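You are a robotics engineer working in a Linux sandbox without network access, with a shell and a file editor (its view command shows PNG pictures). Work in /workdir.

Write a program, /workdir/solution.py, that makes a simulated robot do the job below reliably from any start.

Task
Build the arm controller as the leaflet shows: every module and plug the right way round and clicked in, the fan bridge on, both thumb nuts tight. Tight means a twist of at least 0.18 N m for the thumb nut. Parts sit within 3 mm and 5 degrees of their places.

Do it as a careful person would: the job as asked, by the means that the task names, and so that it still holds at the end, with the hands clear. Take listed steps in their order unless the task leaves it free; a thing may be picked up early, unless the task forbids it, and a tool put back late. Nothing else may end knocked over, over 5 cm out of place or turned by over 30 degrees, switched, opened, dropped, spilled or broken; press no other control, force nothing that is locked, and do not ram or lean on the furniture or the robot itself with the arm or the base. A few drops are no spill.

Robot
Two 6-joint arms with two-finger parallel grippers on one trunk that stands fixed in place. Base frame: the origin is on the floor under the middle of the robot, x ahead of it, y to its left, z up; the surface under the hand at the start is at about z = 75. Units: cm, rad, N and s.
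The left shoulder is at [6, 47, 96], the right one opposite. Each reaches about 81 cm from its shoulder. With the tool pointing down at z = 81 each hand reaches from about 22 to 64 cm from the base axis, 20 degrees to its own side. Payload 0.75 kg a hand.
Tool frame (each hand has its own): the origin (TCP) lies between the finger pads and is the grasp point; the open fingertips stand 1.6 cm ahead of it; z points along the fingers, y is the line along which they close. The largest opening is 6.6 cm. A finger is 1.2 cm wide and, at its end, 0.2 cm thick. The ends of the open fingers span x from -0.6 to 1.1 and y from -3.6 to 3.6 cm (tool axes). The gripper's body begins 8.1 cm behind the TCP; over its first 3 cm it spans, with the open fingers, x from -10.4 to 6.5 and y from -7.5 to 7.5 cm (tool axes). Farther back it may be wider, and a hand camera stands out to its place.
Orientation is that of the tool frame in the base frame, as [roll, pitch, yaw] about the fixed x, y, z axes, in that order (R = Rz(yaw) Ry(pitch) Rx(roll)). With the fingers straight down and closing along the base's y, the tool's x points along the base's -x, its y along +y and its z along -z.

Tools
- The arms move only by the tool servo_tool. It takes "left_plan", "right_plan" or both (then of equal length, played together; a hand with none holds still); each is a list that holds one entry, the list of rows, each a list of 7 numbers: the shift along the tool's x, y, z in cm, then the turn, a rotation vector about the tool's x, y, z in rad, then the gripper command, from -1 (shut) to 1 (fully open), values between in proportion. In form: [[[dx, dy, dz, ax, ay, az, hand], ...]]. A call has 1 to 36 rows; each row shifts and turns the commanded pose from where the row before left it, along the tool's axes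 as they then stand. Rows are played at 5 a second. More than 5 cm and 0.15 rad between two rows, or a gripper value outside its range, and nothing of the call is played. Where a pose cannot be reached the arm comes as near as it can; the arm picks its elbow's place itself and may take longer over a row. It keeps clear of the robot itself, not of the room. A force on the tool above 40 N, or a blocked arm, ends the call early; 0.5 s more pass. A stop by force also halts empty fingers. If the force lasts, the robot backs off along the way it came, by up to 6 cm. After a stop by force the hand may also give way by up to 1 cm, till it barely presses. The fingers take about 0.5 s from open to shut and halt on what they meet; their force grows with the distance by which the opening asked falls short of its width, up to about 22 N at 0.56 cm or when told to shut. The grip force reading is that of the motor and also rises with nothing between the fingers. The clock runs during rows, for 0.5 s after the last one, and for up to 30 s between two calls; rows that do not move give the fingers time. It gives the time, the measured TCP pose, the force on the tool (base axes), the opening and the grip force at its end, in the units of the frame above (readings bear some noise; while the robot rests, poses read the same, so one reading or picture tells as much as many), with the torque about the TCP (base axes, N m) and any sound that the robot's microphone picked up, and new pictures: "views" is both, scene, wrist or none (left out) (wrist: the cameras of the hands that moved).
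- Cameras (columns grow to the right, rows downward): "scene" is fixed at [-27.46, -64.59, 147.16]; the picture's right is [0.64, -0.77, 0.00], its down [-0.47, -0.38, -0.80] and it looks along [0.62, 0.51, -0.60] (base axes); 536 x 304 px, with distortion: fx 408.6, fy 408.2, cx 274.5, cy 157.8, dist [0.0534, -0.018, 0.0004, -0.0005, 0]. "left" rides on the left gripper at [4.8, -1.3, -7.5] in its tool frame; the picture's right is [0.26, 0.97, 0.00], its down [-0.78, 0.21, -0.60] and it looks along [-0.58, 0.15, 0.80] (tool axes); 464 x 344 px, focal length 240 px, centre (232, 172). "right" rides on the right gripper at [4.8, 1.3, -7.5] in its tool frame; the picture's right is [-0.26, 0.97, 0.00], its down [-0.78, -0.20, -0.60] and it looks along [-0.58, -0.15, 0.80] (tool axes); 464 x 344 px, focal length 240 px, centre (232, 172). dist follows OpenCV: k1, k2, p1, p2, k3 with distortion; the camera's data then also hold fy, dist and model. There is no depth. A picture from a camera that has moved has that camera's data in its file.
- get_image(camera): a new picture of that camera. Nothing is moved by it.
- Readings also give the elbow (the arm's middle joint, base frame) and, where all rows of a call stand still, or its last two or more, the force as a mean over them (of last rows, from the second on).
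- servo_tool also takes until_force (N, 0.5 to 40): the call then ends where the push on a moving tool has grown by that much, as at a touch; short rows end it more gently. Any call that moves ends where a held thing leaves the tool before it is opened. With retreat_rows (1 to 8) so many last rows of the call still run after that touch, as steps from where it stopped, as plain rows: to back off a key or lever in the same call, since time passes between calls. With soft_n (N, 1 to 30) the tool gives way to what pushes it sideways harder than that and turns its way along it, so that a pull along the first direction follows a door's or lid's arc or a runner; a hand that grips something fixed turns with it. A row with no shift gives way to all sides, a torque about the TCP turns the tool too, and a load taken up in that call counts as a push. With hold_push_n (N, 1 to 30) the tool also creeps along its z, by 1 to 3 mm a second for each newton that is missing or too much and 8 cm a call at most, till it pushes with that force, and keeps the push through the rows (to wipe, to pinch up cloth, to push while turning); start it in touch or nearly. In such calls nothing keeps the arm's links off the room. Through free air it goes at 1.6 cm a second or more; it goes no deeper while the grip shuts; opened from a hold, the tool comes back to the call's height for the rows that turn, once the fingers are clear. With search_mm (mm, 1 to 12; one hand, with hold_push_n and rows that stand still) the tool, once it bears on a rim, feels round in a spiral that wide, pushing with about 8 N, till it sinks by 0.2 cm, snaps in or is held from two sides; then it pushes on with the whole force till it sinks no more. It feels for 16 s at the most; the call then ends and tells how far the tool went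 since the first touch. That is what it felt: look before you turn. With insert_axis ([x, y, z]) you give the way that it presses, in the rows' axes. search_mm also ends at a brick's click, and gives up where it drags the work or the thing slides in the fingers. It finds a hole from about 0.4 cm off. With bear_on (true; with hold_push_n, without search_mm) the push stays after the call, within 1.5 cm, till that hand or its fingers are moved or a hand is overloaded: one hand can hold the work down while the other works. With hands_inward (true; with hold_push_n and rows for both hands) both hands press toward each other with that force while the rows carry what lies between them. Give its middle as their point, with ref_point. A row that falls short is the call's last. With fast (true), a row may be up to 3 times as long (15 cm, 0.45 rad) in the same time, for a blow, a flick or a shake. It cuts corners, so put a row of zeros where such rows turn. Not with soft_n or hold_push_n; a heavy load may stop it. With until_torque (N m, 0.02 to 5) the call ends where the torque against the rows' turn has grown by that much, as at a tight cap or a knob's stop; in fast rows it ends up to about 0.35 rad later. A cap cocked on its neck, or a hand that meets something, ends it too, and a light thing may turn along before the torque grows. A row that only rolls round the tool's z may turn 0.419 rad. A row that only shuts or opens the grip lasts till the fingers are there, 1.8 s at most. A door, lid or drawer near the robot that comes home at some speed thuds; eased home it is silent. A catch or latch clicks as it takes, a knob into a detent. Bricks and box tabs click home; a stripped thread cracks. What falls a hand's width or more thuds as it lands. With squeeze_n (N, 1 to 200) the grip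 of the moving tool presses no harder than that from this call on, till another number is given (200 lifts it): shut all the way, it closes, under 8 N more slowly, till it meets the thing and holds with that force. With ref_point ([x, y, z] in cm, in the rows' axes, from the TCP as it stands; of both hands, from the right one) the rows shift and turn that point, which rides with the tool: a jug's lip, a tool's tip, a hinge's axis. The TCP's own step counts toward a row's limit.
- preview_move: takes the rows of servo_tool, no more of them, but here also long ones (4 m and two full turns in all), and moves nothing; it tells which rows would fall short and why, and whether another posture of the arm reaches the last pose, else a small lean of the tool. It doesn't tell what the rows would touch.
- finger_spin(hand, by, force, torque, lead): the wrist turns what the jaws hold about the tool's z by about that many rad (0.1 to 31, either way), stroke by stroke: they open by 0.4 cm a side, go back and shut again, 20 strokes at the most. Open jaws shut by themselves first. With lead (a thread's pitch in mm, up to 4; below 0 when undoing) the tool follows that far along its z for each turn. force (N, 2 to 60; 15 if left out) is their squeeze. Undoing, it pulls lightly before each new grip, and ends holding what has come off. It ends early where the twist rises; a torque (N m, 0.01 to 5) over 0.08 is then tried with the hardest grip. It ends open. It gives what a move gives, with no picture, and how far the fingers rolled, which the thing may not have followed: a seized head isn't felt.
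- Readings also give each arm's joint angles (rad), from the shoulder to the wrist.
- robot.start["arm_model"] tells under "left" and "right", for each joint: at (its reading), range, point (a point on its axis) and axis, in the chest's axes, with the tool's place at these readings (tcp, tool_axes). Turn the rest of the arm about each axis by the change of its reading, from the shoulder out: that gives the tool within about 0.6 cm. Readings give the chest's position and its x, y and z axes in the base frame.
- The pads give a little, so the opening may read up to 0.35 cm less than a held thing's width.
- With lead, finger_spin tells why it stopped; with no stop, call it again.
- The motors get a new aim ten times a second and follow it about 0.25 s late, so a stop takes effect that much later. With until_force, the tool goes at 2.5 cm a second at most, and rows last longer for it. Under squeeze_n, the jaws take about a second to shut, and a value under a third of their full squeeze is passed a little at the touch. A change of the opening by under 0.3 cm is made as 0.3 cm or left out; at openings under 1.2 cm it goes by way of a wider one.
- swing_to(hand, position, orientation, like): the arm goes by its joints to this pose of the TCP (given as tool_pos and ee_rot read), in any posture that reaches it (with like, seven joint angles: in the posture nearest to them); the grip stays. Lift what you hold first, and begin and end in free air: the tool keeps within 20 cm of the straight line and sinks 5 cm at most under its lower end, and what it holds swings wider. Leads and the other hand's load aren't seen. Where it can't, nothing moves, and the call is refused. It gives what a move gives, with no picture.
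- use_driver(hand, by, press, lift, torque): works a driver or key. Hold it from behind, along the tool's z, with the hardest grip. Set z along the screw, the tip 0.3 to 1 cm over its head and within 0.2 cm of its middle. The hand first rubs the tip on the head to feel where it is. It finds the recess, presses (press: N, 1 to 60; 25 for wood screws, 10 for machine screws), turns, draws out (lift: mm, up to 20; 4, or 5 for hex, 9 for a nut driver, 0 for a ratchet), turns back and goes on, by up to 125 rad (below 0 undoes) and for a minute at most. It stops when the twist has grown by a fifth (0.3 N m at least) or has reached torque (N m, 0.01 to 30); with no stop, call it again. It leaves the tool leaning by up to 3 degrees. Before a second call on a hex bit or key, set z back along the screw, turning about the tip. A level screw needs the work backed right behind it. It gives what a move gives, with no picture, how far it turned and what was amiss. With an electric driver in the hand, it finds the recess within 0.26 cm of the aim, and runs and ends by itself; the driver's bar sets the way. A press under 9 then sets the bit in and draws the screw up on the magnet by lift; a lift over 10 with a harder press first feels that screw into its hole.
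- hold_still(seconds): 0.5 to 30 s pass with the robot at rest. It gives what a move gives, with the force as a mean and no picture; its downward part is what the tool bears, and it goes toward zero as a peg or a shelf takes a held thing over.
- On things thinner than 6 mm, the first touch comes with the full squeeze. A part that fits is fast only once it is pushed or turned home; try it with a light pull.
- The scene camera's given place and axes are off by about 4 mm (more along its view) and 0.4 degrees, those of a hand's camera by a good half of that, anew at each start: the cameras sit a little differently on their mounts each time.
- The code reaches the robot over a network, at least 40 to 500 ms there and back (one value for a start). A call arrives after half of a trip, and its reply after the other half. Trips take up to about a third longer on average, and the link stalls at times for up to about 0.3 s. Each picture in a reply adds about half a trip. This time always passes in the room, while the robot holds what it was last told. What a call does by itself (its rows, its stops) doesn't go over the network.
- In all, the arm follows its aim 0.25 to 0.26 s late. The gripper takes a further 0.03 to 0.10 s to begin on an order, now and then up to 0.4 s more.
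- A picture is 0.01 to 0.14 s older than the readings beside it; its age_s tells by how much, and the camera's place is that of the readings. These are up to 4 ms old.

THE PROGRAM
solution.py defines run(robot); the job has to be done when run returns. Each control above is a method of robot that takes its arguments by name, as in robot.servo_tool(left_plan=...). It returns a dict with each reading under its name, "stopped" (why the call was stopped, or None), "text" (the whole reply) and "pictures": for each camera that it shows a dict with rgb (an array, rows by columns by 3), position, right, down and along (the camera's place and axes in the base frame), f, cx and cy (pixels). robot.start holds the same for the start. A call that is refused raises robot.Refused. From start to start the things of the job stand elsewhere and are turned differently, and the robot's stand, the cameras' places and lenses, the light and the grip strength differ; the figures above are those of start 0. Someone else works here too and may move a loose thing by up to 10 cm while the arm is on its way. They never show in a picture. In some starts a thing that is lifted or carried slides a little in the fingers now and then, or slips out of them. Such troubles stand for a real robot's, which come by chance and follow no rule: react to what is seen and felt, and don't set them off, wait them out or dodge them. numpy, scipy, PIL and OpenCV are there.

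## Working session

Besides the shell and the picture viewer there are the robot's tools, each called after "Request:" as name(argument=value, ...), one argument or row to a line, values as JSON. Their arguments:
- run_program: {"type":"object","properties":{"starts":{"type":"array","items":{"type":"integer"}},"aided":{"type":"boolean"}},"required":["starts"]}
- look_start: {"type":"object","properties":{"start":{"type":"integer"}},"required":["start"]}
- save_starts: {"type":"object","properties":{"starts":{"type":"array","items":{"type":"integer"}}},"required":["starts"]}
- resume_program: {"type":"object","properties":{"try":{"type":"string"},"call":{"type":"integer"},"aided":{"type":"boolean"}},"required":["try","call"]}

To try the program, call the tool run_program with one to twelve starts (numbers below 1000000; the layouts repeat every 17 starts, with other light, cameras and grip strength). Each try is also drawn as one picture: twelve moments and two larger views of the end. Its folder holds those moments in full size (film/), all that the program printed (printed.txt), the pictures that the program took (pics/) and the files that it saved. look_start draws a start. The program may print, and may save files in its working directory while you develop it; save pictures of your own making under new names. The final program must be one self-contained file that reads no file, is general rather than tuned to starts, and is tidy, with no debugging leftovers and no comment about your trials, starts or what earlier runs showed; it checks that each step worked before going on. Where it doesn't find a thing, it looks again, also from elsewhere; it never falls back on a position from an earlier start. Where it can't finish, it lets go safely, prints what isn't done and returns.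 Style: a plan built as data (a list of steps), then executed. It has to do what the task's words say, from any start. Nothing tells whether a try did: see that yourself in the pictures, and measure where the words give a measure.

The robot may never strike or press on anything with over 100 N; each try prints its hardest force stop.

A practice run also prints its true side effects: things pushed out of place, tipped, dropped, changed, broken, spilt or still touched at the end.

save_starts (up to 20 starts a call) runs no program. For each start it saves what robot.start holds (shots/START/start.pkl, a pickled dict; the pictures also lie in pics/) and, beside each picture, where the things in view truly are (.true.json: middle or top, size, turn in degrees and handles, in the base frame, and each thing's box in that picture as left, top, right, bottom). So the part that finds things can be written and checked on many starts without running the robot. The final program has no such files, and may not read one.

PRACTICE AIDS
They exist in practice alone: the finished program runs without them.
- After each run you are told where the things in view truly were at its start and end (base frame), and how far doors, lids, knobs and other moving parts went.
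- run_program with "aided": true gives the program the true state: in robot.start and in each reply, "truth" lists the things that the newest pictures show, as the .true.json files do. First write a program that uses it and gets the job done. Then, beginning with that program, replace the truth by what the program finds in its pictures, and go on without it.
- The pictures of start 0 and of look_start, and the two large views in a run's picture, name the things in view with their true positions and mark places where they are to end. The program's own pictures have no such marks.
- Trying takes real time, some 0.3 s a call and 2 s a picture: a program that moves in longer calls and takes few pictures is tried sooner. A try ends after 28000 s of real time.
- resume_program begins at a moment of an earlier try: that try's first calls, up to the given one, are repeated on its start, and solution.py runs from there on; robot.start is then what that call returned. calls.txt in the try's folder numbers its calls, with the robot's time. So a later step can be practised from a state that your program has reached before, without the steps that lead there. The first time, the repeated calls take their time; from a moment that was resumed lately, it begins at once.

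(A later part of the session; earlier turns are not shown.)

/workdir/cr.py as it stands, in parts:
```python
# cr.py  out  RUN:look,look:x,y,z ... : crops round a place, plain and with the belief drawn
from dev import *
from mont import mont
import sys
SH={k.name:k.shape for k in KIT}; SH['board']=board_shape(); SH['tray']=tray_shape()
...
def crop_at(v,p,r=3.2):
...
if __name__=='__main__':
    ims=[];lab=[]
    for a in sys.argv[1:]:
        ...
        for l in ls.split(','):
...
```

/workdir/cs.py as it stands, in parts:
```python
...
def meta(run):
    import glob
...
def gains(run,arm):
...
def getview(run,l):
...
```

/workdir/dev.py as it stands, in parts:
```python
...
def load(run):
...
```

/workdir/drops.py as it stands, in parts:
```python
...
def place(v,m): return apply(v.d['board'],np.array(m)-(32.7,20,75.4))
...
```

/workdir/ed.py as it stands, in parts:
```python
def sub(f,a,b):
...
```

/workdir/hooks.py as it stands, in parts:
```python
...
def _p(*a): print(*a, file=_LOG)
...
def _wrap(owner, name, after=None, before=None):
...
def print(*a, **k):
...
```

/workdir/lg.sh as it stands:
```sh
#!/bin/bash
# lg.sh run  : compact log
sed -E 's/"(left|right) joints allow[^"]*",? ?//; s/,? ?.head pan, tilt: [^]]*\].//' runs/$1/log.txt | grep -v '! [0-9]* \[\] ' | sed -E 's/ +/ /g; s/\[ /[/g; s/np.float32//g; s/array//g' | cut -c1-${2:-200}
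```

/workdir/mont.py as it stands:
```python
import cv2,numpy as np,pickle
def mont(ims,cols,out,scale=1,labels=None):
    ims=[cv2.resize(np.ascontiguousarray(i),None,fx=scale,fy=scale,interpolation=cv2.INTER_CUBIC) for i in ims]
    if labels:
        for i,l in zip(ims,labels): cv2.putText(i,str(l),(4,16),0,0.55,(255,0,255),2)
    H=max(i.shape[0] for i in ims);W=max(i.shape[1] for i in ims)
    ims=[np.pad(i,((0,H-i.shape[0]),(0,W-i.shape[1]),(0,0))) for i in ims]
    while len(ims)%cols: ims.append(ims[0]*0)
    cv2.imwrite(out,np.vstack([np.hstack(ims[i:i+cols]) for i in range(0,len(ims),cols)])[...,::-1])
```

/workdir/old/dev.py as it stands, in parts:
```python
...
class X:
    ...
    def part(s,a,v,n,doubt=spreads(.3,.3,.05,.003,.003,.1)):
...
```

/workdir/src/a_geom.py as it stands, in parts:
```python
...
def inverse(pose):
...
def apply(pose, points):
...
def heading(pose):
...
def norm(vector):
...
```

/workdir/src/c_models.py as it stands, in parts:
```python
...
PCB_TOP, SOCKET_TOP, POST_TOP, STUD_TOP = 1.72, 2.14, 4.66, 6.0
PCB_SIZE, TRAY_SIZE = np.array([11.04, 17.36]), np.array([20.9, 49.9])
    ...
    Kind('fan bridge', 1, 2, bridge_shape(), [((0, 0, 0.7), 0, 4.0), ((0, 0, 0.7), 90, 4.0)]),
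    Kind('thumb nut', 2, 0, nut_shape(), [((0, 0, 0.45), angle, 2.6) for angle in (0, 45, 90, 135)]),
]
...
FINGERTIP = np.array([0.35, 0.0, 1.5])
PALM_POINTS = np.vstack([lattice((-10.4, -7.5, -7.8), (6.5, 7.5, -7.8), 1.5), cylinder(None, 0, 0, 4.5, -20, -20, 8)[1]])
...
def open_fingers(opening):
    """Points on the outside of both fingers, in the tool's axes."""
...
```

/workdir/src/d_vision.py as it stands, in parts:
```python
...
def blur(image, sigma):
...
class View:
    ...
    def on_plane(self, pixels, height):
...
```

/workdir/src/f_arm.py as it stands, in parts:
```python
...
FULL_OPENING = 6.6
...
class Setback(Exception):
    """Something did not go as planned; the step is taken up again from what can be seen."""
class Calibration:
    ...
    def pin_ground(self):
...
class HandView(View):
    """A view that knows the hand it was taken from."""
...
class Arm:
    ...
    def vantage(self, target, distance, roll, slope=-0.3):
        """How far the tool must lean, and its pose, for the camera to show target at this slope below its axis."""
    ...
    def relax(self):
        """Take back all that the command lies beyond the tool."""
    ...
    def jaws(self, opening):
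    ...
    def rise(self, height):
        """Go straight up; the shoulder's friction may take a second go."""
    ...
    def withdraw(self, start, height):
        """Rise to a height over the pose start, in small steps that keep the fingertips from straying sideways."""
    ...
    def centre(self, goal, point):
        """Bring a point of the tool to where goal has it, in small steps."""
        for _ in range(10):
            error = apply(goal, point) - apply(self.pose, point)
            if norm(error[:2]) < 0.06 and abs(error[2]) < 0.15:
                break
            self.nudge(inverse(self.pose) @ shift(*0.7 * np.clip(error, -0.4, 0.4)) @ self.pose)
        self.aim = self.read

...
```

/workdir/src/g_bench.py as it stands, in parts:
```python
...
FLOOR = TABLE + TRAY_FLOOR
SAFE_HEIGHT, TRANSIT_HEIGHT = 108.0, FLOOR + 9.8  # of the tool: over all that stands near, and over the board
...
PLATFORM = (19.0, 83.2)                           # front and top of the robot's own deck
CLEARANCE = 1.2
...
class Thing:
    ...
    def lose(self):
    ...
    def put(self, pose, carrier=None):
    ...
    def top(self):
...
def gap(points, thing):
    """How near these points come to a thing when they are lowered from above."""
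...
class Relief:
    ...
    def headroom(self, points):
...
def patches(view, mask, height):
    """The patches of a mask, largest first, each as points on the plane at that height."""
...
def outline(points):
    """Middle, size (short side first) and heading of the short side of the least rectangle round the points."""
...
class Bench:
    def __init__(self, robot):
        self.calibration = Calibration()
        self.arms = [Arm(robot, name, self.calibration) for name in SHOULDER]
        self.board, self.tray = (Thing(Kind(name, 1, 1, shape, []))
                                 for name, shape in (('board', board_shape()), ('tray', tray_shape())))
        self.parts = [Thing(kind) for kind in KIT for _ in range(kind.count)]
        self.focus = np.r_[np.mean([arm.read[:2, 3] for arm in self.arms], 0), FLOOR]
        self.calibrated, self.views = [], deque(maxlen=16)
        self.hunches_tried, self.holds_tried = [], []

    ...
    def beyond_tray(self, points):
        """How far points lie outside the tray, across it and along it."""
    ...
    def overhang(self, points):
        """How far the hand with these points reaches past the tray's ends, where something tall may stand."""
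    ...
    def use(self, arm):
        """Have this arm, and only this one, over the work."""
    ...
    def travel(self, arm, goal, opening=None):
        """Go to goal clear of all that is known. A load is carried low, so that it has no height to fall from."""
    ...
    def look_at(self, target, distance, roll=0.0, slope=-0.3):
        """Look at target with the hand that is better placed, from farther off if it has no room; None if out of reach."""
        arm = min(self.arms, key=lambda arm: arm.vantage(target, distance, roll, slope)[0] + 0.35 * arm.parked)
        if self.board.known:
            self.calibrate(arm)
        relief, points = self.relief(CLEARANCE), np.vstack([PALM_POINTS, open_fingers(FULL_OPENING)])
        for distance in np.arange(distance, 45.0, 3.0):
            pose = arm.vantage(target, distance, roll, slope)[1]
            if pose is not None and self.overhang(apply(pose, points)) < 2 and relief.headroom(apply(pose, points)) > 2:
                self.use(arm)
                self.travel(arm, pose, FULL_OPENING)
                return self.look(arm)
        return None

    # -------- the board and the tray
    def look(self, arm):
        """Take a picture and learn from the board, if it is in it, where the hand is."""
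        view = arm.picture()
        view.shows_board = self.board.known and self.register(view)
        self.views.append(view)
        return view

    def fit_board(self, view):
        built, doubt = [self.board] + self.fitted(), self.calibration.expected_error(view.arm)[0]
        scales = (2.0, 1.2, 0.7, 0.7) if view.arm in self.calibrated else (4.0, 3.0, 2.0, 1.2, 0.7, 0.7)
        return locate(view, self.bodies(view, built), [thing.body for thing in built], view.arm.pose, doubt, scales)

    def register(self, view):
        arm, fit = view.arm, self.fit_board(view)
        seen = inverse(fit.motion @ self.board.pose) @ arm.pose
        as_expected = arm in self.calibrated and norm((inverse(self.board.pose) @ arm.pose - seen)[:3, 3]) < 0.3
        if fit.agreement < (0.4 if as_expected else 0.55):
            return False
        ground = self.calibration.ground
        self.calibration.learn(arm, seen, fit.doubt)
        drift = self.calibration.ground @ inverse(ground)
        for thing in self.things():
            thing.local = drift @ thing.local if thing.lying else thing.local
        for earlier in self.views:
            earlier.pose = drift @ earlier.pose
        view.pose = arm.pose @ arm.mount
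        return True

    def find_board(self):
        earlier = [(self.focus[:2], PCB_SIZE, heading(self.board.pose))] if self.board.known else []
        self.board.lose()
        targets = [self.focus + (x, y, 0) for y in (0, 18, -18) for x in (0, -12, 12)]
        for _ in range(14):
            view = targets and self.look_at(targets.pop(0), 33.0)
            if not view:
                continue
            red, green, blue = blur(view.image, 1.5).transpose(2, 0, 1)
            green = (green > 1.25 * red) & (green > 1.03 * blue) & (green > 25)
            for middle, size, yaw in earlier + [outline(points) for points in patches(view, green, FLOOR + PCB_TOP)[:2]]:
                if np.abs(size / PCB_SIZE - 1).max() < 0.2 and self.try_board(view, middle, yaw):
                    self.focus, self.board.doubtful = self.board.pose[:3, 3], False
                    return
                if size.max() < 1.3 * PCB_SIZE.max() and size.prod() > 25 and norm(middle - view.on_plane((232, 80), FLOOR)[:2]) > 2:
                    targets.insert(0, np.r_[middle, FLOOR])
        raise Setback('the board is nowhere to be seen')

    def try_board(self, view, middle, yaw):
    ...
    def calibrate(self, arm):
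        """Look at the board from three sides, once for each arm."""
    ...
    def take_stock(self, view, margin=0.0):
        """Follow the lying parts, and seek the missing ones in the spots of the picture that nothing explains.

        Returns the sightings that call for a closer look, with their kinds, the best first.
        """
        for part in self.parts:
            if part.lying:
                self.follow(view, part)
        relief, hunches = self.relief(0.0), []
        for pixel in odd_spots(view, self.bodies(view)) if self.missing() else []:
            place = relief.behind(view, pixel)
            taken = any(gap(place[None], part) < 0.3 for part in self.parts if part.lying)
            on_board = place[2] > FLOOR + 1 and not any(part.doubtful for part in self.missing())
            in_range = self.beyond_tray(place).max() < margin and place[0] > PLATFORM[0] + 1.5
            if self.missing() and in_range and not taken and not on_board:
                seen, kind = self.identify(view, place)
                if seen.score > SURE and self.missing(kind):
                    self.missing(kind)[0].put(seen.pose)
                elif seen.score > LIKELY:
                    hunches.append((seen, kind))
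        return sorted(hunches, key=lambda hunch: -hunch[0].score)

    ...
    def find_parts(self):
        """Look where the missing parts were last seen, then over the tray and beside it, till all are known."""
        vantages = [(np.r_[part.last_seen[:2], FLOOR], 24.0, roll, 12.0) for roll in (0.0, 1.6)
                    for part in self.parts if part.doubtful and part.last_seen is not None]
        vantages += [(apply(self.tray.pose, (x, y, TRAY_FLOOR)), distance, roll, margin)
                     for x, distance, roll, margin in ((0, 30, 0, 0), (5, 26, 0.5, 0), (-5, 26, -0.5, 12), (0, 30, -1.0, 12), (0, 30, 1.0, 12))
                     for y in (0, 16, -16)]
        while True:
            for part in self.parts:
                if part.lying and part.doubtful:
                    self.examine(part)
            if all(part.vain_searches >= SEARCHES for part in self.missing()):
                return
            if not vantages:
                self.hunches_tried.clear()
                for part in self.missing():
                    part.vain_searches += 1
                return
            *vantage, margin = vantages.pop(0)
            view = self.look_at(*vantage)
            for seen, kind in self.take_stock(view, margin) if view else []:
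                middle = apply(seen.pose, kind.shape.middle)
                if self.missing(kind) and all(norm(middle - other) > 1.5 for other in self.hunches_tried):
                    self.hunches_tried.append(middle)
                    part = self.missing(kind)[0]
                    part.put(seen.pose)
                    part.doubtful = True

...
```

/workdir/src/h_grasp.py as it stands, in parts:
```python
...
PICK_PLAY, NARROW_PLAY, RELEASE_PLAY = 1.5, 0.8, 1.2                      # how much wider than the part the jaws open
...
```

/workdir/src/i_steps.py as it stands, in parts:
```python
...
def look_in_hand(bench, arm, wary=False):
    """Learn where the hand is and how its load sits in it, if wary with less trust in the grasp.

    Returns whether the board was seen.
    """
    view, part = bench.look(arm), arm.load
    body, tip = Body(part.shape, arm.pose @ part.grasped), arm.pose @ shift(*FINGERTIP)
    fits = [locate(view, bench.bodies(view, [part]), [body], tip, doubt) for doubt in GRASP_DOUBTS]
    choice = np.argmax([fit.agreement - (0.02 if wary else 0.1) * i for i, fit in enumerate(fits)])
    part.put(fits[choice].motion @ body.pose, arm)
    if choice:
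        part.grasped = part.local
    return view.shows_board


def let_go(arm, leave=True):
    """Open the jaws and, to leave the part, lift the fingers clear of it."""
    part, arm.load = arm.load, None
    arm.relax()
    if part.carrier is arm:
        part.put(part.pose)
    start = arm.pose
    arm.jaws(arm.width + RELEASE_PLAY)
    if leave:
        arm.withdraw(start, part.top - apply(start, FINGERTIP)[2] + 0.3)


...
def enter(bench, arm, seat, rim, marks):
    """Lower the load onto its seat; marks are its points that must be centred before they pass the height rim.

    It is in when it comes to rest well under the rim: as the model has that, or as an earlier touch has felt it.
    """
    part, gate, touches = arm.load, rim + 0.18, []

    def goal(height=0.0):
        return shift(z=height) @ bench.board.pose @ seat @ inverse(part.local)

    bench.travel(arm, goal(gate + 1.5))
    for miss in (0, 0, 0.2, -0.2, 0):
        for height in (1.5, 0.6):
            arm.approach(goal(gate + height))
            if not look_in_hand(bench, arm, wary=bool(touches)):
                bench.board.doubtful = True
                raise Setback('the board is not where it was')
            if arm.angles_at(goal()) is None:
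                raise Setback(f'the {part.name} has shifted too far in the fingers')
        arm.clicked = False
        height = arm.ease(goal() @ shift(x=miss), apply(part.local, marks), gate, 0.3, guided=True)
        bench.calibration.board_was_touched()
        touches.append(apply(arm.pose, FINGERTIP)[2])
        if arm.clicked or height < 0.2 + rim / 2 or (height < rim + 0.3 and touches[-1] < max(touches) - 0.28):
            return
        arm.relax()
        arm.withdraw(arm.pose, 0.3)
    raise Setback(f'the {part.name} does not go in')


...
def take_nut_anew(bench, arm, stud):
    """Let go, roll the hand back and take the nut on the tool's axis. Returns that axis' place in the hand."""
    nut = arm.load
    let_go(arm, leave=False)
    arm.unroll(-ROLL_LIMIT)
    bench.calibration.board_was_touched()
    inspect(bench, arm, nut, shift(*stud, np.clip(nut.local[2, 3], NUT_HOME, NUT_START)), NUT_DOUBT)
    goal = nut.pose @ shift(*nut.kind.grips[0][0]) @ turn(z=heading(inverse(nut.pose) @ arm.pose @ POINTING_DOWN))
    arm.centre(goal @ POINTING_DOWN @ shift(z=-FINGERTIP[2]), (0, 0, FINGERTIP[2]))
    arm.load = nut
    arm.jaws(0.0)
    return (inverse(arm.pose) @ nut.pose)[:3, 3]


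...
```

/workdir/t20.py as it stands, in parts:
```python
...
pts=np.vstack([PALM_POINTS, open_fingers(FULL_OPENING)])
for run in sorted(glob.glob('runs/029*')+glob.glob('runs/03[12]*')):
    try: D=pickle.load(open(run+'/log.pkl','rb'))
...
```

```bash
cd /workdir && cat ed.py && python3 - <<'E'
from ed import sub
g='src/g_bench.py'; i='src/i_steps.py'; j='src/j_plan.py'
sub(g,'''        arm = min(self.arms, key=lambda arm: arm.vantage(target, distance, roll, slope)[0] + 0.35 * arm.parked)
        if self.board.known:
            self.calibrate(arm)
        relief, points = self.relief(CLEARANCE), np.vstack([PALM_POINTS, open_fingers(FULL_OPENING)])
        for distance in np.arange(distance, 45.0, 3.0):
            pose = arm.vantage(target, distance, roll, slope)[1]
            if pose is not None and self.overhang(apply(pose, points)) < 2 and relief.headroom(apply(pose, points)) > 2:
                self.use(arm)
                self.travel(arm, pose, FULL_OPENING)
                return self.look(arm)
        return None
''','''        arm = min(self.arms, key=lambda arm: (not arm.load, arm.vantage(target, distance, roll, slope)[0] + 0.35 * arm.parked))
        if self.board.known:
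            self.calibrate(arm)
        relief, points = self.relief(CLEARANCE), np.vstack([PALM_POINTS, open_fingers(FULL_OPENING)])
        for distance in np.arange(distance, 45.0, 3.0):
            pose = arm.vantage(target, distance, roll, slope)[1]
            if pose is None:
                continue
            hand = apply(pose, points)
            if self.overhang(hand) < 2 and self.overhang(hand * (1, 1, 0)) < 5 and relief.headroom(hand) > 2:
                self.use(arm)
                self.travel(arm, pose, None if arm.load else FULL_OPENING)
                return self.look(arm)
        return None
''')
sub(g,'''        self.views.append(view)
        return view
''','''        self.views.append(view)
        if self.board.known and arm in self.calibrated and not view.shows_board:
            if gap(apply(arm.pose, [FINGERTIP]) * (1, 1, 0), self.board) == 0:
                self.board.doubtful = True
                raise Setback('the board is not where it was')
        return view
''')
sub(g,'''        earlier = [(self.focus[:2], PCB_SIZE, heading(self.board.pose))] if self.board.known else []
        self.board.lose()
''','''        """Seek the board by its green and, if it was seen before, round its last pose."""
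        for arm in self.arms:
            arm.rise(TRANSIT_HEIGHT + 2.0 - arm.pose[2, 3])
        turns = (0, 0.15, -0.15, 0.3, -0.3, 0.45, -0.45) if self.last_heading is not None else ()
        earlier = [(self.focus[:2], PCB_SIZE, self.last_heading + angle) for angle in turns]
        self.board.lose()
''')
sub(g,'''                    self.focus, self.board.doubtful = self.board.pose[:3, 3], False
                    return
''','''                    self.board.doubtful = False
                    return
''')
sub(g,'''        view.pose = arm.pose @ arm.mount
        return True
''','''        view.pose = arm.pose @ arm.mount
        self.focus, self.last_heading = self.board.pose[:3, 3], heading(self.board.pose)
        return True
''')
sub(g,'''        self.calibrated, self.views = [], deque(maxlen=16)
''','''        self.last_heading, self.calibrated, self.views = None, [], deque(maxlen=16)
''')
sub(g,"in_range = self.beyond_tray(place).max() < margin and place[0] > PLATFORM[0] + 1.5","in_range = (self.beyond_tray(place) < (margin, 0)).all() and place[0] > PLATFORM[0] + 1.5")
sub(g,"24.0, roll, 12.0) for roll","24.0, roll, 6.0) for roll")
sub(g,"(-5, 26, -0.5, 12), (0, 30, -1.0, 12), (0, 30, 1.0, 12))","(-5, 26, -0.5, 6), (0, 30, -1.0, 6), (0, 30, 1.0, 6))")
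sub(i,'''    """Learn where the hand is and how its load sits in it, if wary with less trust in the grasp.

    Returns whether the board was seen.
    """
''','''    """Learn where the hand is and how its load sits in it, if wary with less trust in the grasp."""
''')
sub(i,'''        part.grasped = part.local
    return view.shows_board
''','''        part.grasped = part.local
''')
sub(i,'''            if not look_in_hand(bench, arm, wary=bool(touches)):
                bench.board.doubtful = True
                raise Setback('the board is not where it was')
''','''            look_in_hand(bench, arm, wary=bool(touches))
''')
sub(i,'''def let_go(arm, leave=True):
    """Open the jaws and, to leave the part, lift the fingers clear of it."""
''','''def let_go(arm, play=RELEASE_PLAY, height=0.3):
    """Open the jaws and lift the fingertips to a height over the part's top."""
''')
sub(i,'''    arm.jaws(arm.width + RELEASE_PLAY)
    if leave:
        arm.withdraw(start, part.top - apply(start, FINGERTIP)[2] + 0.3)
''','''    arm.jaws(arm.width + play)
    arm.withdraw(start, part.top - apply(start, FINGERTIP)[2] + height)
''')
sub(i,'''    """Let go, roll the hand back and take the nut on the tool's axis. Returns that axis' place in the hand."""
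    nut = arm.load
    let_go(arm, leave=False)
''','''    """Let go, roll the hand back well over the bridge and take the nut again. Returns its axis' place in the hand."""
    nut = arm.load
    let_go(arm, 2.2, -0.5)
''')
sub(j,'''            arm.relax()
            route =''','''            arm.relax()
            if bench.board.doubtful:
                bench.find_board()
            route =''')
sub('src/c_models.py',"[((0, 0, 0.45), angle, 2.6)","[((0, 0, 0.55), angle, 2.6)")
sub('src/f_arm.py',"        for _ in range(10):\n            error = apply(goal, point)","        for _ in range(14):\n            error = apply(goal, point)")
E
cat >> hooks.py <<'E'
_wrap(Arm, 'centre', lambda r, s, arm, goal, pt: _p('    centre %d steps' % (_S['calls'] - s[0]), 'from', s[1], 'to', (apply(inverse(_S['bench'].board.pose) @ arm.pose, pt)[2]).round(2), ((apply(arm.pose, pt) - apply(goal, pt)) * 10).round(1)), lambda arm, goal, pt: (_S['calls'], (apply(inverse(_S['bench'].board.pose) @ arm.pose, pt)[2]).round(2)))
E
grep -n "focus" src/*.py
```

```text
def sub(f,a,b):
    f=f if f.startswith('/') else '/workdir/src/'+f
    s=open(f).read(); assert s.count(a)==1,(f,s.count(a),a); open(f,'w').write(s.replace(a,b))
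src/g_bench.py:168:        self.focus = np.r_[np.mean([arm.read[:2, 3] for arm in self.arms], 0), FLOOR]
src/g_bench.py:179:        floor = [] if self.tray.known else [Body(BARE_FLOOR, shift(*self.focus))]
src/g_bench.py:206:        outward = (self.focus if self.board.known else arm.pose[:3, 3]) - SHOULDER[arm.name]
src/g_bench.py:293:        earlier = [(self.focus[:2], PCB_SIZE, heading(self.board.pose))] if self.board.known else []
src/g_bench.py:295:        targets = [self.focus + (x, y, 0) for y in (0, 18, -18) for x in (0, -12, 12)]
src/g_bench.py:304:                    self.focus, self.board.doubtful = self.board.pose[:3, 3], False
src/g_bench.py:328:            pose = arm.vantage(self.focus, distance, roll)[1]Traceback (most recent call last):
  File "<stdin>", line 3, in <module>
  File "/workdir/ed.py", line 3, in sub
    s=open(f).read(); assert s.count(a)==1,(f,s.count(a),a); open(f,'w').write(s.replace(a,b))
      ~~~~^^^
FileNotFoundError: [Errno 2] No such file or directory: '/workdir/src/src/g_bench.py'
```

```bash
cd /workdir && python3 - <<'E'
from ed import sub
g='g_bench.py'; i='i_steps.py'; j='j_plan.py'
sub(g,'''        arm = min(self.arms, key=lambda arm: arm.vantage(target, distance, roll, slope)[0] + 0.35 * arm.parked)
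        if self.board.known:
            self.calibrate(arm)
        relief, points = self.relief(CLEARANCE), np.vstack([PALM_POINTS, open_fingers(FULL_OPENING)])
        for distance in np.arange(distance, 45.0, 3.0):
            pose = arm.vantage(target, distance, roll, slope)[1]
            if pose is not None and self.overhang(apply(pose, points)) < 2 and relief.headroom(apply(pose, points)) > 2:
                self.use(arm)
                self.travel(arm, pose, FULL_OPENING)
                return self.look(arm)
        return None
''','''        arm = min(self.arms, key=lambda arm: (not arm.load, arm.vantage(target, distance, roll, slope)[0] + 0.35 * arm.parked))
        if self.board.known:
            self.calibrate(arm)
        relief, points = self.relief(CLEARANCE), np.vstack([PALM_POINTS, open_fingers(FULL_OPENING)])
        for distance in np.arange(distance, 45.0, 3.0):
            pose = arm.vantage(target, distance, roll, slope)[1]
            if pose is None:
                continue
            hand = apply(pose, points)
            if self.overhang(hand) < 2 and self.overhang(hand * (1, 1, 0)) < 5 and relief.headroom(hand) > 2:
                self.use(arm)
                self.travel(arm, pose, None if arm.load else FULL_OPENING)
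                return self.look(arm)
        return None
''')
sub(g,'''        self.views.append(view)
        return view
''','''        self.views.append(view)
        if self.board.known and arm in self.calibrated and not view.shows_board:
            if gap(apply(arm.pose, [FINGERTIP]) * (1, 1, 0), self.board) == 0:
                self.board.doubtful = True
                raise Setback('the board is not where it was')
        return view
''')
sub(g,'''        earlier = [(self.focus[:2], PCB_SIZE, heading(self.board.pose))] if self.board.known else []
        self.board.lose()
''','''        """Seek the board by its green and, if it has been seen, round its last pose."""
        for arm in self.arms:
            arm.rise(TRANSIT_HEIGHT + 2.0 - arm.pose[2, 3])
        turns = () if self.last_heading is None else (0, 0.15, -0.15, 0.3, -0.3, 0.45, -0.45)
        earlier = [(self.focus[:2], PCB_SIZE, self.last_heading + angle) for angle in turns]
        self.board.lose()
''')
sub(g,'''                    self.focus, self.board.doubtful = self.board.pose[:3, 3], False
                    return
''','''                    self.board.doubtful = False
                    return
''')
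sub(g,'''        view.pose = arm.pose @ arm.mount
        return True
''','''        view.pose = arm.pose @ arm.mount
        self.focus, self.last_heading = self.board.pose[:3, 3], heading(self.board.pose)
        return True
''')
sub(g,'''        self.calibrated, self.views = [], deque(maxlen=16)
''','''        self.last_heading, self.calibrated, self.views = None, [], deque(maxlen=16)
''')
sub(g,"in_range = self.beyond_tray(place).max() < margin and place[0] > PLATFORM[0] + 1.5","in_range = (self.beyond_tray(place) < (margin, 0)).all() and place[0] > PLATFORM[0] + 1.5")
sub(g,"24.0, roll, 12.0) for roll","24.0, roll, 6.0) for roll")
sub(g,"(-5, 26, -0.5, 12), (0, 30, -1.0, 12), (0, 30, 1.0, 12))","(-5, 26, -0.5, 6), (0, 30, -1.0, 6), (0, 30, 1.0, 6))")
sub(i,'''    """Learn where the hand is and how its load sits in it, if wary with less trust in the grasp.

    Returns whether the board was seen.
    """
''','''    """Learn where the hand is and how its load sits in it, if wary with less trust in the grasp."""
''')
sub(i,'''        part.grasped = part.local
    return view.shows_board
''','''        part.grasped = part.local
''')
sub(i,'''            if not look_in_hand(bench, arm, wary=bool(touches)):
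                bench.board.doubtful = True
                raise Setback('the board is not where it was')
''','''            look_in_hand(bench, arm, wary=bool(touches))
''')
sub(i,'''def let_go(arm, leave=True):
    """Open the jaws and, to leave the part, lift the fingers clear of it."""
''','''def let_go(arm, play=RELEASE_PLAY, height=0.3):
    """Open the jaws and lift the fingertips to a height over the part's top."""
''')
sub(i,'''    arm.jaws(arm.width + RELEASE_PLAY)
    if leave:
        arm.withdraw(start, part.top - apply(start, FINGERTIP)[2] + 0.3)
''','''    arm.jaws(arm.width + play)
    arm.withdraw(start, part.top - apply(start, FINGERTIP)[2] + height)
''')
sub(i,'''    """Let go, roll the hand back and take the nut on the tool's axis. Returns that axis' place in the hand."""
    nut = arm.load
    let_go(arm, leave=False)
''','''    """Let go, roll the hand back well over the bridge and take the nut again. Returns its axis' place in the hand."""
    nut = arm.load
    let_go(arm, 2.2, -0.5)
''')
sub(j,'''            arm.relax()
            route =''','''            arm.relax()
            if bench.board.doubtful:
                bench.find_board()
            route =''')
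sub('c_models.py',"[((0, 0, 0.45), angle, 2.6)","[((0, 0, 0.55), angle, 2.6)")
sub('f_arm.py',"        for _ in range(10):\n            error = apply(goal, point)","        for _ in range(14):\n            error = apply(goal, point)")
E
tail -3 hooks.py | cut -c1-80; cat lib.py dev.py | head -40; sed -n 1,200p fake.py | head -90
```

```text
        import traceback; _p(traceback.format_exc()); print('CRASH', repr(e)[:20
    finally: _pk.dump(_V, open('log.pkl', 'wb')); _print('cpu %.0f' % _tm.proces
_wrap(Arm, 'centre', lambda r, s, arm, goal, pt: _p('    centre %d steps' % (_S[
import glob
for _f in sorted(glob.glob('/workdir/src/[a-y]_*.py')): exec(compile(open(_f).read(),_f,'exec'))
np.set_printoptions(precision=2,suppress=True,linewidth=200)
from lib import *
import pickle,time,copy
def overlay(v,bodies,window=None,z=2,gamma=0.7):
    if window is None: window=(np.array([0,0]),v.size)
    im=cv2.resize((255*(v.crop(window)/255.)**gamma).astype(np.uint8),None,fx=z,fy=z,interpolation=cv2.INTER_CUBIC)
    w=View.__new__(View); w.__dict__.update(v.__dict__); w.focal=v.focal*z; w.centre=(v.centre+.5)*z-.5
    D=Drawing(w,bodies,(window[0]*z,window[1]*z),1); L=np.where(D.near>0,D.label,-1)
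    e=np.zeros(L.shape,bool); e[1:]|=L[1:]!=L[:-1]; e[:,1:]|=L[:,1:]!=L[:,:-1]
    im[e]=(im[e]*0.45+np.array([255,0,255])*0.55).astype(np.uint8)
    return im
def vec(T): v=to_vector(T); return np.r_[v[:3]*10,np.degrees(v[3:])]
def load(run):
    out=[]
    import glob
    files=[f for f in sorted(glob.glob(f'/workdir/runs/{run}/pics/*.png'),key=lambda f:int(f.split('/')[-1].split('_')[0])) if '/000_' not in f]
    for d,f in zip(pickle.load(open(f'/workdir/runs/{run}/log.pkl','rb')),files):
        if 'rgb' not in d: d['rgb']=cv2.imread(f)[...,::-1]
        v=View(dict(rgb=d['rgb'],f=d['f'],cx=d['c'][0]+.5,cy=d['c'][1]+.5),d['pose']); v.d=d; out.append(v)
    return out
# a stand-in robot with a crude world, drawn by the program's own renderer: catches slips of the pen
import pickle,sys,numpy as np
REL={'fan bridge':[(10.5,0)],'processor':[(8.8,18)],'regulator':[(9.8,-14)],'relay':[(9.8,-21)],'red driver':[(2.3,13.5)],'yellow driver':[(2.3,20.5)],'white driver':[(-4.2,13.5)],'terminal plug':[(-4.7,-13.5),(-4.7,-20.5)],'thumb nut':[(2.5,-13.5),(2.5,-20.5)]}
def make(G,centre,tumble={},slips=(),seed=0):
    globals().update({k:v for k,v in G.items() if not k.startswith('__') and k not in ('print',)})
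    return Fake(centre,tumble,slips,seed)
class Fake:
    class Refused(Exception): pass
    def __init__(s,centre,tumble,slips,seed):
        st=pickle.load(open('/workdir/shots/0/start.pkl','rb')); s.rng=np.random.default_rng(seed); s.slips=set(slips); s.lifts=0; s.t=0; s.hits={}
        s.T={h:frame(st[h+'_tool_pos'],Rotation.from_euler('xyz',st[h+'_ee_rot']).as_matrix()) for h in SHOULDER}
        s.C=dict(s.T); s.w={h:6.6 for h in SHOULDER}; s.F={h:0. for h in SHOULDER}; s.twist=0; s.held={h:None for h in SHOULDER}; s.mount={}
        for h in SHOULDER:
            p=st['pictures'][h]; M=inverse(s.T[h])@frame(p['position'],Rotation.from_matrix(np.stack([p['right'],p['down'],p['along']],1)).as_matrix())
            s.mount[h]=shift(*camera_offset([(View(p,M),6.6)]))@M
        s.B=shift(*centre,FLOOR); s.board,s.tray=(Thing(Kind(n,1,1,sh,[])) for n,sh in (('board',board_shape()),('tray',tray_shape())))
        s.board.put(s.B); s.tray.put(s.B@shift(2.8,0,-.4)); s.parts=[]
        for k in KIT:
            for xy in REL[k.name]:
                p=Thing(k); p.put(s.B@shift(*xy)); p.turns=0; p.home=False; s.parts.append(p)
        s.start=dict(st,text='',stopped=None)
    def drop(s,p,face=None):
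        P=p.pose
        if face is None: 
            i=np.argmax(np.abs(P[2,:3])); a=P[:3,i]*np.sign(P[2,i])
            if not p.kind.symmetry and i<2: a=unit(np.array([0,0,1.])-P[:3,2]*P[2,2])
            R=turn(*np.cross(a,(0,0,1))*(np.arccos(np.clip(a[2],-1,1))/max(norm(np.cross(a,(0,0,1))),1e-9)))@frame(axes=P[:3,:3])
        else: R=turn(z=s.rng.uniform(0,7))@face
        m=p.middle; R=shift(*m[:2],0)@p.shape.resting(R); z=s.ground(p,R); p.put(shift(z=z)@R)
    def ground(s,p,P):
        l=apply(inverse(s.B),P[:3,3])
        if slant(P)<.1:
            if any(norm(l[:2]-x[:2])<.15 for x in SOCKETS.values()): return FLOOR+PCB_TOP
            if p.name=='fan bridge' and norm(l[:2]-(.83,0))<.15: return FLOOR+POST_TOP
            if p.name=='thumb nut' and any(norm(l[:2]-x)<.15 for x in STUDS.values()): return FLOOR+max(NUT_START-p.turns*.0136,NUT_HOME)
        return float(Relief([t for t in [s.tray,s.board]+s.parts if t is not p],0).under(apply(P,lattice(p.shape.low*.6,p.shape.high*.6,.5))).max())
    def reply(s,text='',stopped=None):
        r=dict(text=text,stopped=stopped,time_s=s.t)
        for h in SHOULDER:
            r.update({h+'_tool_pos':s.T[h][:3,3].copy(),h+'_ee_rot':Rotation.from_matrix(s.T[h][:3,:3]).as_euler('xyz'),h+'_width':s.w[h],h+'_ft_force':[0,0,s.F[h]],h+'_ft_torque':[0,0,s.twist+s.rng.normal()*.03]})
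        return r
    def servo_tool(s,ref_point=(0,0,0),until_torque=None,**k):
        (key,plan),=k.items(); h=key[:-5]; text=''; s.t+=.8
        for row in plan[0]:
            row=np.array(row); s.t+=.2
            if norm(row[:3])>5 or norm(row[3:6])>(.15 if norm(row[3:5]) else .419): raise s.Refused(str(row))
            old=s.T[h]; s.T[h]=s.C[h]=s.C[h]@shift(*ref_point)@from_vector(row[:6])@shift(*-np.array(ref_point)); want=(row[6]+1)*3.3; p=s.held[h]
            q=joint_angles(h,s.T[h])
            if (q<LOWEST_ANGLES-.15).any() or (q>HIGHEST_ANGLES+.15).any() or q[2]<.2: s.hits['limit %s'%np.flatnonzero((q<LOWEST_ANGLES-.15)|(q>HIGHEST_ANGLES+.15))]=round(s.t)
            if p and want>s.w[h]: s.T[h]=s.C[h]=old; s.held[h]=None; s.drop(p); s.w[h]=want; s.F[h]=0; s.twist=0; p=None
            elif not p:
                s.w[h]=want
                if want<.1:
                    tip=apply(s.T[h],FINGERTIP); p=min(s.parts,key=lambda p:gap(tip[None],p))
                    if gap(tip[None],p)<.1 and tip[2]<p.top-.3:
                        y=apply(inverse(s.T[h])@p.pose,p.shape.points)[:,1]; s.held[h]=p; s.w[h]=np.ptp(y) if not(p.upright and p.kind.grips[0][2]<np.ptp(y)-.3 and p.name[:3] in 'pro reg red yel whi fan') else p.kind.grips[0][2]
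                        s.rel=inverse(s.T[h])@p.pose; s.lifts+=1; s.z0=s.T[h][2,3]; s.way=0
                    else: p=None
            if p:
                if s.F[h]>0 and abs(row[5])>.04 and norm(row[3:5])==0: s.T[h]=shift(z=-.3)@old@shift(*ref_point)@from_vector(row[:6])@shift(*-np.array(ref_point))
                P=s.T[h]@s.rel; on_stud=p.name=='thumb nut' and abs(P[2,3]-FLOOR-5.3)<.8 and s.ground(p,P)>FLOOR+5
                if on_stud and abs(row[5])>.01:
                    p.turns+=row[5]; s.twist=min(.33,.04+max(0,p.turns-39)*.8)
                    if until_torque and s.twist>.15: return s.reply(text,'torque')
                if s.F[h]>0 and not (abs(row[5])>.04 and norm(row[3:5])==0): s.T[h]=shift(z=s.C[h][2,3]-old[2,3])@old; P=s.T[h]@s.rel
                depth=s.ground(p,P)-apply(P,p.shape.points)[:,2].min()
                if depth>0:
                    if depth>.3 and norm(row[:2])>.5 and not s.F[h]: s.hits['load '+p.name]=round(s.t)
                    s.F[h]=7.5+depth*12; s.T[h]=shift(z=depth)@s.T[h]
                    if s.F[h]>15 and not p.home and abs(s.ground(p,P)-FLOOR-PCB_TOP)<.01: p.home=True; text='heard: snap'
                else: s.F[h]=0; s.T[h]=s.C[h]
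                p.put(s.T[h]@s.rel); s.way+=norm(row[:3])
                if s.lifts in s.slips and s.way>3:
                    s.held[h]=None; s.w[h]=0; s.slips.discard(s.lifts)
                    faces=[turn(x=np.pi),turn(y=np.pi/2),turn(y=-np.pi/2)]+[turn(x=np.pi/2)]*(p.name!='processor')
                    s.drop(p,None if p.name=='fan bridge' else faces[s.rng.integers(len(faces))]); print('fake: dropped',p.name,p.middle,p.pose[2,:3]); return s.reply('','left the tool')
            pts=apply(s.T[h],np.vstack([PALM_POINTS,open_fingers(s.w[h])]))
            if pts[:,2].min()<FLOOR+7:
                for t in [s.tray,s.board]+s.parts:
                    if t is not p and norm((t.middle-s.T[h][:3,3])[:2])<t.shape.radius+14 and gap(pts[pts[:,2]<FLOOR+7],t)==0 and norm((t.middle-s.T[h][:3,3])[:2])>1.5: s.hits['hand '+t.name]=round(s.t)
            over=(np.abs(apply(inverse(s.tray.pose),pts)[:,1])-24.95)[pts[:,2]<101.5]
            if len(over) and over.max()>3.2 and norm((s.T[h]-s.B)[:2,3])<32: s.hits['overhang %.0f'%over.max()]=round(s.t)
        return s.reply(text)
    def get_image(s,camera):
        h=camera; pic=dict(rgb=np.zeros((344,464,3)),f=240.,cx=232.,cy=172.); v=View(pic,s.T[h]@s.mount[h])
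        bodies=[t.body for t in [s.tray,s.board]+s.parts]+[Body(FINGERS[d],s.T[h]@shift(y=d*s.w[h]/2)) for d in (-1,1)]
        D=Drawing(v,bodies,(np.zeros(2,int),v.size),2); D.shades[0]=40
        pic['rgb']=np.clip(blur(D.paint(D.shades),.65)+s.rng.normal(size=(344,464,3))*2,0,255).astype(np.uint8)
        return dict(s.reply(),pictures={h:pic})
if __name__=='__main__':
```

```bash
cd /workdir && python3 - <<'E'
from ed import sub
g='g_bench.py'
sub(g,'''        earlier = [(self.focus[:2], PCB_SIZE, self.last_heading + angle) for angle in turns]
''','''        earlier = [(self.focus[:2], self.last_heading + angle) for angle in turns]
''')
sub(g,'''            for middle, size, yaw in earlier + [outline(points) for points in patches(view, green, FLOOR + PCB_TOP)[:2]]:
                if np.abs(size / PCB_SIZE - 1).max() < 0.2 and self.try_board(view, middle, yaw):
                    self.board.doubtful = False
                    return
                if size.max() < 1.3 * PCB_SIZE.max() and size.prod() > 25 and norm(middle - view.on_plane((232, 80), FLOOR)[:2]) > 2:
                    targets.insert(0, np.r_[middle, FLOOR])
''','''            outlines = [outline(points) for points in patches(view, green, FLOOR + PCB_TOP)[:2]]
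            places = [(middle, yaw) for middle, size, yaw in outlines if np.abs(size / PCB_SIZE - 1).max() < 0.2]
            if any(self.try_board(view, *place) for place in places + earlier):
                self.board.doubtful = False
                return
            for middle, size, _ in outlines:
                if size.max() < 1.3 * PCB_SIZE.max() and size.prod() > 25 and norm(middle - view.on_plane((232, 80), FLOOR)[:2]) > 2:
                    targets.insert(0, np.r_[middle, FLOOR])
''')
E
./lg.sh 032_start21 120 | awk '/look 115 /{f=1} f' | grep "look\|##" | awk '{print $2,$3,$5}' | uniq -w4 | head -30 | tr '\n' ';'
cat > t21.py <<'E'
from cs import *
class Stub:
    start=dict(pickle.load(open('shots/0/start.pkl','rb')),text='')
def bench_at(run,l0):
    D,F=meta(run); b=Bench(Stub); d=D[l0]
    b.calibration.state[:3]=*d['board'][:2,3],heading(d['board']); b.calibration.doubt*=1e-3; b.calibration.pin_ground(); b.calibrated=list(b.arms)
    b.board.put(d['board'],b.calibration); b.tray.put(d['things'][0][1])
    for p,(n,P) in zip(b.parts,d['things'][2:]):
        if P is not None: p.put(P,b.calibration if P[2,3]>FLOOR+1 else None)
    b.focus,b.last_heading=d['board'][:3,3],heading(d['board'])
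    return b
def view_of(b,run,l):
    D,F=meta(run); d=D[l]; arm=b.arms[d['arm']=='right']; arm.read=d['tool']; arm.mount=inverse(d['tool'])@d['pose']; arm.width=d['w']; arm.gains=gains(run,d['arm']); arm.slack=np.eye(4)
    return HandView(dict(rgb=cv2.imread(F[l])[...,::-1],f=d['f'],cx=d['c'][0]+.5,cy=d['c'][1]+.5),arm)
if __name__=='__main__':
    Arm.rise=lambda *a:None
    fb=Bench.fit_board
    def fit(b,v): r=fb(b,v); print('%.2f'%r.agreement,end=' '); return r
    Bench.fit_board=fit
    for run,l0,ls in eval(sys.argv[1]):
        for l in ls:
            b=bench_at(run,l0); B0=b.board.pose; n=[0]; t=time.time()
            def la(*a):
                n[0]+=1
                return view_of(b,run,l) if n[0]==1 else None
            b.look_at=la
            try: b.find_board(); print('\n',run,l,'found',vec(inverse(B0)@b.board.pose),'%.0fs'%(time.time()-t))
            except Setback: print('\n',run,l,'FAILED')
E
export OMP_NUM_THREADS=1; python3 t21.py "[('032_start21',106,[108,109,116,117,118,120])]"
```

```text
115 left 0.01;117 left 0.12;118 left 0.16;119 left 0.15;120 left 0.16;121 left 0.16;122 left 0.16;123 left 0.15;124 left 0.16;125 left 0.15;126 left 0.16;127 left 0.16;128 left 0.16;129 left 0.16;130 left 0.15;setback: the is;not done: second;0.64 0.37 0.64 0.64 
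 032_start21 108 found [-11.24  24.6    0.     0.     0.    -1.81] 1s
0.61 0.13 0.61 0.61 
 032_start21 109 found [-11.69  24.69   0.     0.     0.    -1.79] 1s
0.12 0.10 0.12 0.12 0.71 0.07 0.71 0.71 
 032_start21 116 found [17.97 33.3   0.    0.    0.   14.85] 2s
0.15 0.08 0.15 0.15 0.72 0.07 0.72 0.72 
 032_start21 117 found [18.04 33.48  0.    0.    0.   14.84] 2s
0.14 0.07 0.14 0.14 0.73 0.09 0.73 0.73 
 032_start21 118 found [17.88 33.58  0.    0.    0.   14.91] 2s
0.15 0.09 0.15 0.15 0.74 0.09 0.74 0.74 
 032_start21 120 found [17.9  33.55  0.    0.    0.   14.9 ] 2s
```

```bash
cd /workdir && export OMP_NUM_THREADS=1; cat > t22.py <<'E'
from cs import *
import glob
for run in sorted(glob.glob('runs/029*')+glob.glob('runs/03[12]*')):
    run=run[5:]; out=[]
    try: D,F=meta(run)
    except Exception: continue
    for l in range(2):
        view=getview(run,l); red,green,blue=blur(view.image,1.5).transpose(2,0,1)
        for a,c in ((1.25,1.03),):
            g=(green>a*red)&(green>c*blue)&(green>25)
            P=patches(view,g,FLOOR+PCB_TOP)
            out.append(str((outline(P[0])[1]/PCB_SIZE).round(2)) if P else '-')
        out.append('known' if D[l]['things'][1][1] is not None else '')
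    print(run,*out, end=' | ')
E
python3 t22.py
```

```text
029_start0 [0.98 0.98]  [1.   1.01] known | 029_start1 [0.93 0.96]  [1.   1.01] known | 029_start12 [0.98 1.01]  [1. 1.] known | 029_start13 [1.06 1.01]  [1.01 0.99] known | 029_start3 [1.02 1.03]  [1. 1.] known | 029_start5 [1.03 1.01]  [1.01 1.01] known | 029_start6 [0.98 0.99]  [1.   0.99] known | 029_start7 [0.98 1.01]  [1. 1.] known | 029_start8 [0.97 0.99]  [1. 1.] known | 029_start9 [1.03 1.01]  [1.01 1.01] known | 031_start11 [1.   0.99]  [1. 1.] known | 031_start14 [1.01 0.99]  [1.01 1.  ] known | 031_start15 [0.98 0.99]  [1.   1.01] known | 031_start16 [1.   1.03]  [1.   1.01] known | 031_start17 [0.97 0.99]  [1.   1.01] known | 031_start20 [0.99 0.99]  [1. 1.] known | 031_start22 [1.03 1.02]  [1.01 0.99] known | 031_start24 [0.72 1.05]  [0.96 0.98]  | 031_start26 [1.04 1.01]  [1.01 1.01] known | 031_start4 [0.99 0.99]  [1.   0.99] known | 032_start18 [0.95 0.97]  [1. 1.] known | 032_start19 [1.04 1.03]  [1.   0.99] known | 032_start21 [1.01 1.  ]  [1. 1.] known | 032_start25 [0.99 0.99]  [1. 1.] known | 032_start27 [1.05 1.02]  [1.01 1.  ] known | 032_start28 [0.99 1.  ]  [1.01 1.  ] known | 032_start29 [0.96 1.  ]  [1.   0.99] known | 032_start30 [1.07 1.02]  [1.01 0.99] known | 032_start31 [1.01 1.  ]  [1. 1.] known | 032_start39 [1.02 0.99]  [1.01 0.99] known | 
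```

```bash
cd /workdir && ./lg.sh 032_start18 170 | grep -v identify | grep -B26 -A16 "has not clicked" | cut -c1-170
```

```text
== plug_in ('red driver', 'BASE') t 402
 route red driver 0.3 left 0.2s
pick red driver left across [0. 1. 0.] tilt 0.00 at [45.43 24.13 75.4 ] call 250
 look 34 left board 0.74 [0.2 -1.1 1.5 0.1 -0.2 0.1] sd [0.2 0.2 0.2]
 follow red driver 0.91 0.94 [-0.7 1.2 0. 0. -0. -0.7]
 look 35 left board 0.62 [-0.1 -1.1 1.3 0. -0.2 -0.1] sd [0.2 0.1 0.2]
 follow red driver 0.87 0.94 [-0.1 0.5 0.1 0. 0. -0.4]
 ease 11 steps, left -0.03 [2.1 -1.4] F [1.7 -1.3 0.9]
 holds w 1.68 [-2.1 0. 0.2 0. -0.3 -0. ]
 withdraw 5 steps worst 4.3
 carried 12 rows, top 7.5 off [3. -1. 12.]
 look 36 left board 0.73 [0. 1.1 -1. 0.1 0.1 0. ] sd [0.1 0.1 0.1]
 in hand [-1.4 0.3 0.5 0.4 -0.2 -0.4] | 0.69 [-0.7 -0.2 0.1] 0.72 [-0.3 -1.6 0. ] 0.74 [-0.2 -2. 0.6]
 look 37 left board 0.69 [-0.1 0.6 -0.7 0.1 0.2 0.1] sd [0.1 0.1 0.1]
 in hand [-1.5 0.2 0.5 0.3 -0.2 -0.2] | 0.59 [-0.5 -0.2 0.1] 0.65 [-0.2 -2. 0.1] 0.68 [0.2 -2.3 4.4]
 ease 6 steps, left 0.30 [-1.3 0.9] F [-4.4 4.1 8.8]
 press 7 steps NO CLICK F [-0.25 -0.39 30.32] moved [1.8 -0.8 -8. ]
 withdraw 10 steps worst 2.9
 look 38 left board 0.73 [-0.2 0.6 -0.3 -0. 0.1 0. ] sd [0.2 0.2 0.1]
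 inspect red driver 0.66 0.94 [0.6 -0.1 4.7 0.9 0.4 -0.9]
 look 39 left board 0.75 [-0.2 -0.3 -0.3 -0.1 0.2 -0. ] sd [0.2 0.1 0.2]
 ease 16 steps, left -0.12 [0.8 -0.9] F [5.7 -3.9 10. ]
 press 7 steps NO CLICK F [-1.87 1.32 37.77] moved [0.3 0.1 -0.3]
 withdraw 4 steps worst 4.9
 look 40 left board 0.75 [-0. -0.1 -0.3 -0.1 0.2 -0. ] sd [0.2 0.1 0.2]
 inspect red driver 0.60 0.94 [0.5 -0.1 3.7 0.5 0.1 -0.4]
## setback: the red driver has not clicked home
 route red driver 0.3 left 0.1s
pick red driver left across [0. 1. 0.] tilt 0.00 at [40.74 16.05 77.49] call 339
 look 41 left board 0.77 [0.2 0.2 -0.1 -0.1 0.1 -0. ] sd [0.2 0.2 0.2]
 follow red driver 0.75 0.94 [1.4 0.3 0. 0. -0. -0.8]
 look 42 left board 0.72 [-0.1 -0.1 -0.3 0.1 0.1 0.1] sd [0.1 0.1 0.1]
 follow red driver 0.72 0.93 [-0.1 -0.1 -0. 0. -0. -0.3]
 ease 9 steps, left -0.15 [-0.5 -0.1] F [1.7 -1.1 1. ]
 holds w 1.31 [0.5 0. 1.5 -0. -0.2 -0. ]
 withdraw 5 steps worst 4.0
 carried 3 rows, top 6.4 off [4. -1. 5.]
 look 43 left board 0.72 [0.2 0.3 -0.2 0.1 0.1 0. ] sd [0.1 0.1 0.1]
 in hand [0.4 0. 1.4 0.1 -0.2 -0.3] | 0.62 [0.1 0.1 0. ] 0.62 [-0.2 0.9 0.1] 0.68 [0.6 1.3 10.7]
 look 44 left board 0.70 [0.2 -0. -0.1 0.1 0.2 0. ] sd [0.1 0.1 0.1]
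 in hand [0.5 0. 1.4 0. -0.2 -0.1] | 0.59 [-0. 0. 0.] 0.60 [-0.3 0.9 0.1] 0.68 [0.5 1.3 12.2]
 ease 5 steps, left 0.47 [0. 0.4] F [1.4 0. 7.5]
 withdraw 5 steps worst 3.7
```

```bash
cd /workdir && export OMP_NUM_THREADS=1; ./lg.sh 032_start18 170 | grep -v identify | grep -A34 "look 44 " | cut -c1-170 | head -24; python3 ov.py 032_start18 hand 2 35 36 37 38 43 44; for r in runs/029* runs/03[12]*; do grep -A8 "^pick [a-z]* driver" $r/log.txt | grep -o "holds w [0-9.]*" | awk '{printf "%s ",$3}'; done
```

```text
 look 44 left board 0.70 [0.2 -0. -0.1 0.1 0.2 0. ] sd [0.1 0.1 0.1]
 in hand [0.5 0. 1.4 0. -0.2 -0.1] | 0.59 [-0. 0. 0.] 0.60 [-0.3 0.9 0.1] 0.68 [0.5 1.3 12.2]
 ease 5 steps, left 0.47 [0. 0.4] F [1.4 0. 7.5]
 withdraw 5 steps worst 3.7
 look 45 left board 0.73 [-0. 0.3 0.4 0.1 0.1 -0. ] sd [0.1 0.1 0.1]
 in hand [-3.4 0. 1.4 -0.3 17.2 0.1] | 0.60 [-0.1 0.1 0.1] 0.60 [-0.6 1.2 0.1] 0.73 [0.9 1.3 17.4]
 look 46 left board 0.68 [0.1 -0.4 -0.6 -0. 0.3 -0. ] sd [0.1 0.1 0.1]
 in hand [-3.3 0. 1.4 -0.3 17.4 -0.2] | 0.78 [-0.2 0. 0.2] 0.78 [-0.3 0.3 0.4] 0.79 [-0.2 0.8 3.7]
 ease 18 steps, left 0.58 [-0.2 0.1] F [-4.6 2.9 9.7]
 withdraw 2 steps worst 0.9
 look 47 left board 0.69 [-0.2 -0.2 -0.4 -0.2 0.2 -0. ] sd [0.1 0.1 0.1]
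 in hand [-3.3 0. 1.4 -0.2 17.5 -0.2] | 0.78 [-0.1 0. 0.3] 0.78 [-0.2 0.3 0.8] 0.80 [-0.2 0.9 4.1]
 look 48 left board 0.67 [-0.2 0.2 -0.1 -0.1 0.3 -0. ] sd [0.1 0.1 0.1]
 in hand [-3.3 0.1 1.4 -0.2 17.4 -0.5] | 0.78 [-0.2 0. 0.3] 0.78 [-0.3 0.4 0.5] 0.80 [-0.2 0.8 3.8]
 ease 6 steps, left 0.64 [-1.4 -0.1] F [-5.6 4.9 7.2]
 withdraw 6 steps worst 5.0
 look 49 left board 0.70 [-0.2 0. -0.3 -0.1 0.3 0.1] sd [0.1 0.1 0.1]
 in hand [-3.4 0. 1.4 -0.2 17.5 -0.4] | 0.78 [-0.1 0. 0.3] 0.79 [-0.2 0.4 0.7] 0.81 [-0.2 0.8 4. ]
 look 50 left board 0.67 [0. 0.1 -0.5 -0.1 0.2 0. ] sd [0.1 0.1 0.1]
 in hand [-3.2 0.1 1.4 -0.1 17.4 -0.6] | 0.76 [-0.2 0. 0.2] 0.76 [-0.4 0.5 0.4] 0.76 [-0.1 0.7 3.9]
 ease 10 steps, left 0.49 [0.1 -0.8] F [-3.8 1.7 7.7]
 withdraw 5 steps worst 2.9
 look 51 left board 0.70 [-0.3 -0.3 -0.2 -0.1 0.3 0. ] sd [0.1 0.1 0.1]
 in hand [-3.4 0.1 1.4 -0.2 17.5 -0.3] | 0.78 [-0.1 0.1 0.3] 0.78 [-0.3 0.6 0.7] 0.80 [-0.2 1. 4. ]
1.35 1.29 1.71 1.30 1.30 1.32 1.30 1.28 1.30 1.67 1.31 1.31 1.68 1.31 1.68 1.33 1.33 1.33 1.30 1.30 1.30 1.31 1.31 1.33 1.31 1.31 1.31 1.32 1.30 1.68 1.69 1.68 1.29 1.29 1.29 1.33 1.32 2.08 2.08 2.08 1.32 1.32 1.32 1.68 1.32 1.32 1.68 1.32 1.33 1.33 1.33 1.33 1.31 1.31 2.08 2.09 2.08 2.10 2.09 2.10 2.10 2.08 2.10 2.09 2.08 2.09 2.09 2.08 2.09 2.09 2.09 2.09 2.08 2.09 2.08 2.08 2.09 2.09 2.11 2.11 2.09 2.09 2.09 2.08 2.09 2.08 2.09 2.08 2.10 2.09 2.09 2.09 2.08 2.10 2.08 2.09 2.10 2.08 2.09 2.11 2.09 2.08 1.68 1.31 1.31 1.68 1.68 1.68 1.31 1.31 1.33 1.33 1.33 1.31 1.31 1.31 1.30 1.31 1.32 1.68 1.32 1.32 1.32 1.30 1.30 1.30 1.30 1.30 1.31 1.31 1.31 1.30 1.68 1.28 1.30 2.09 1.33 1.70 1.32 1.32 1.32 1.31 1.29 1.31 
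```

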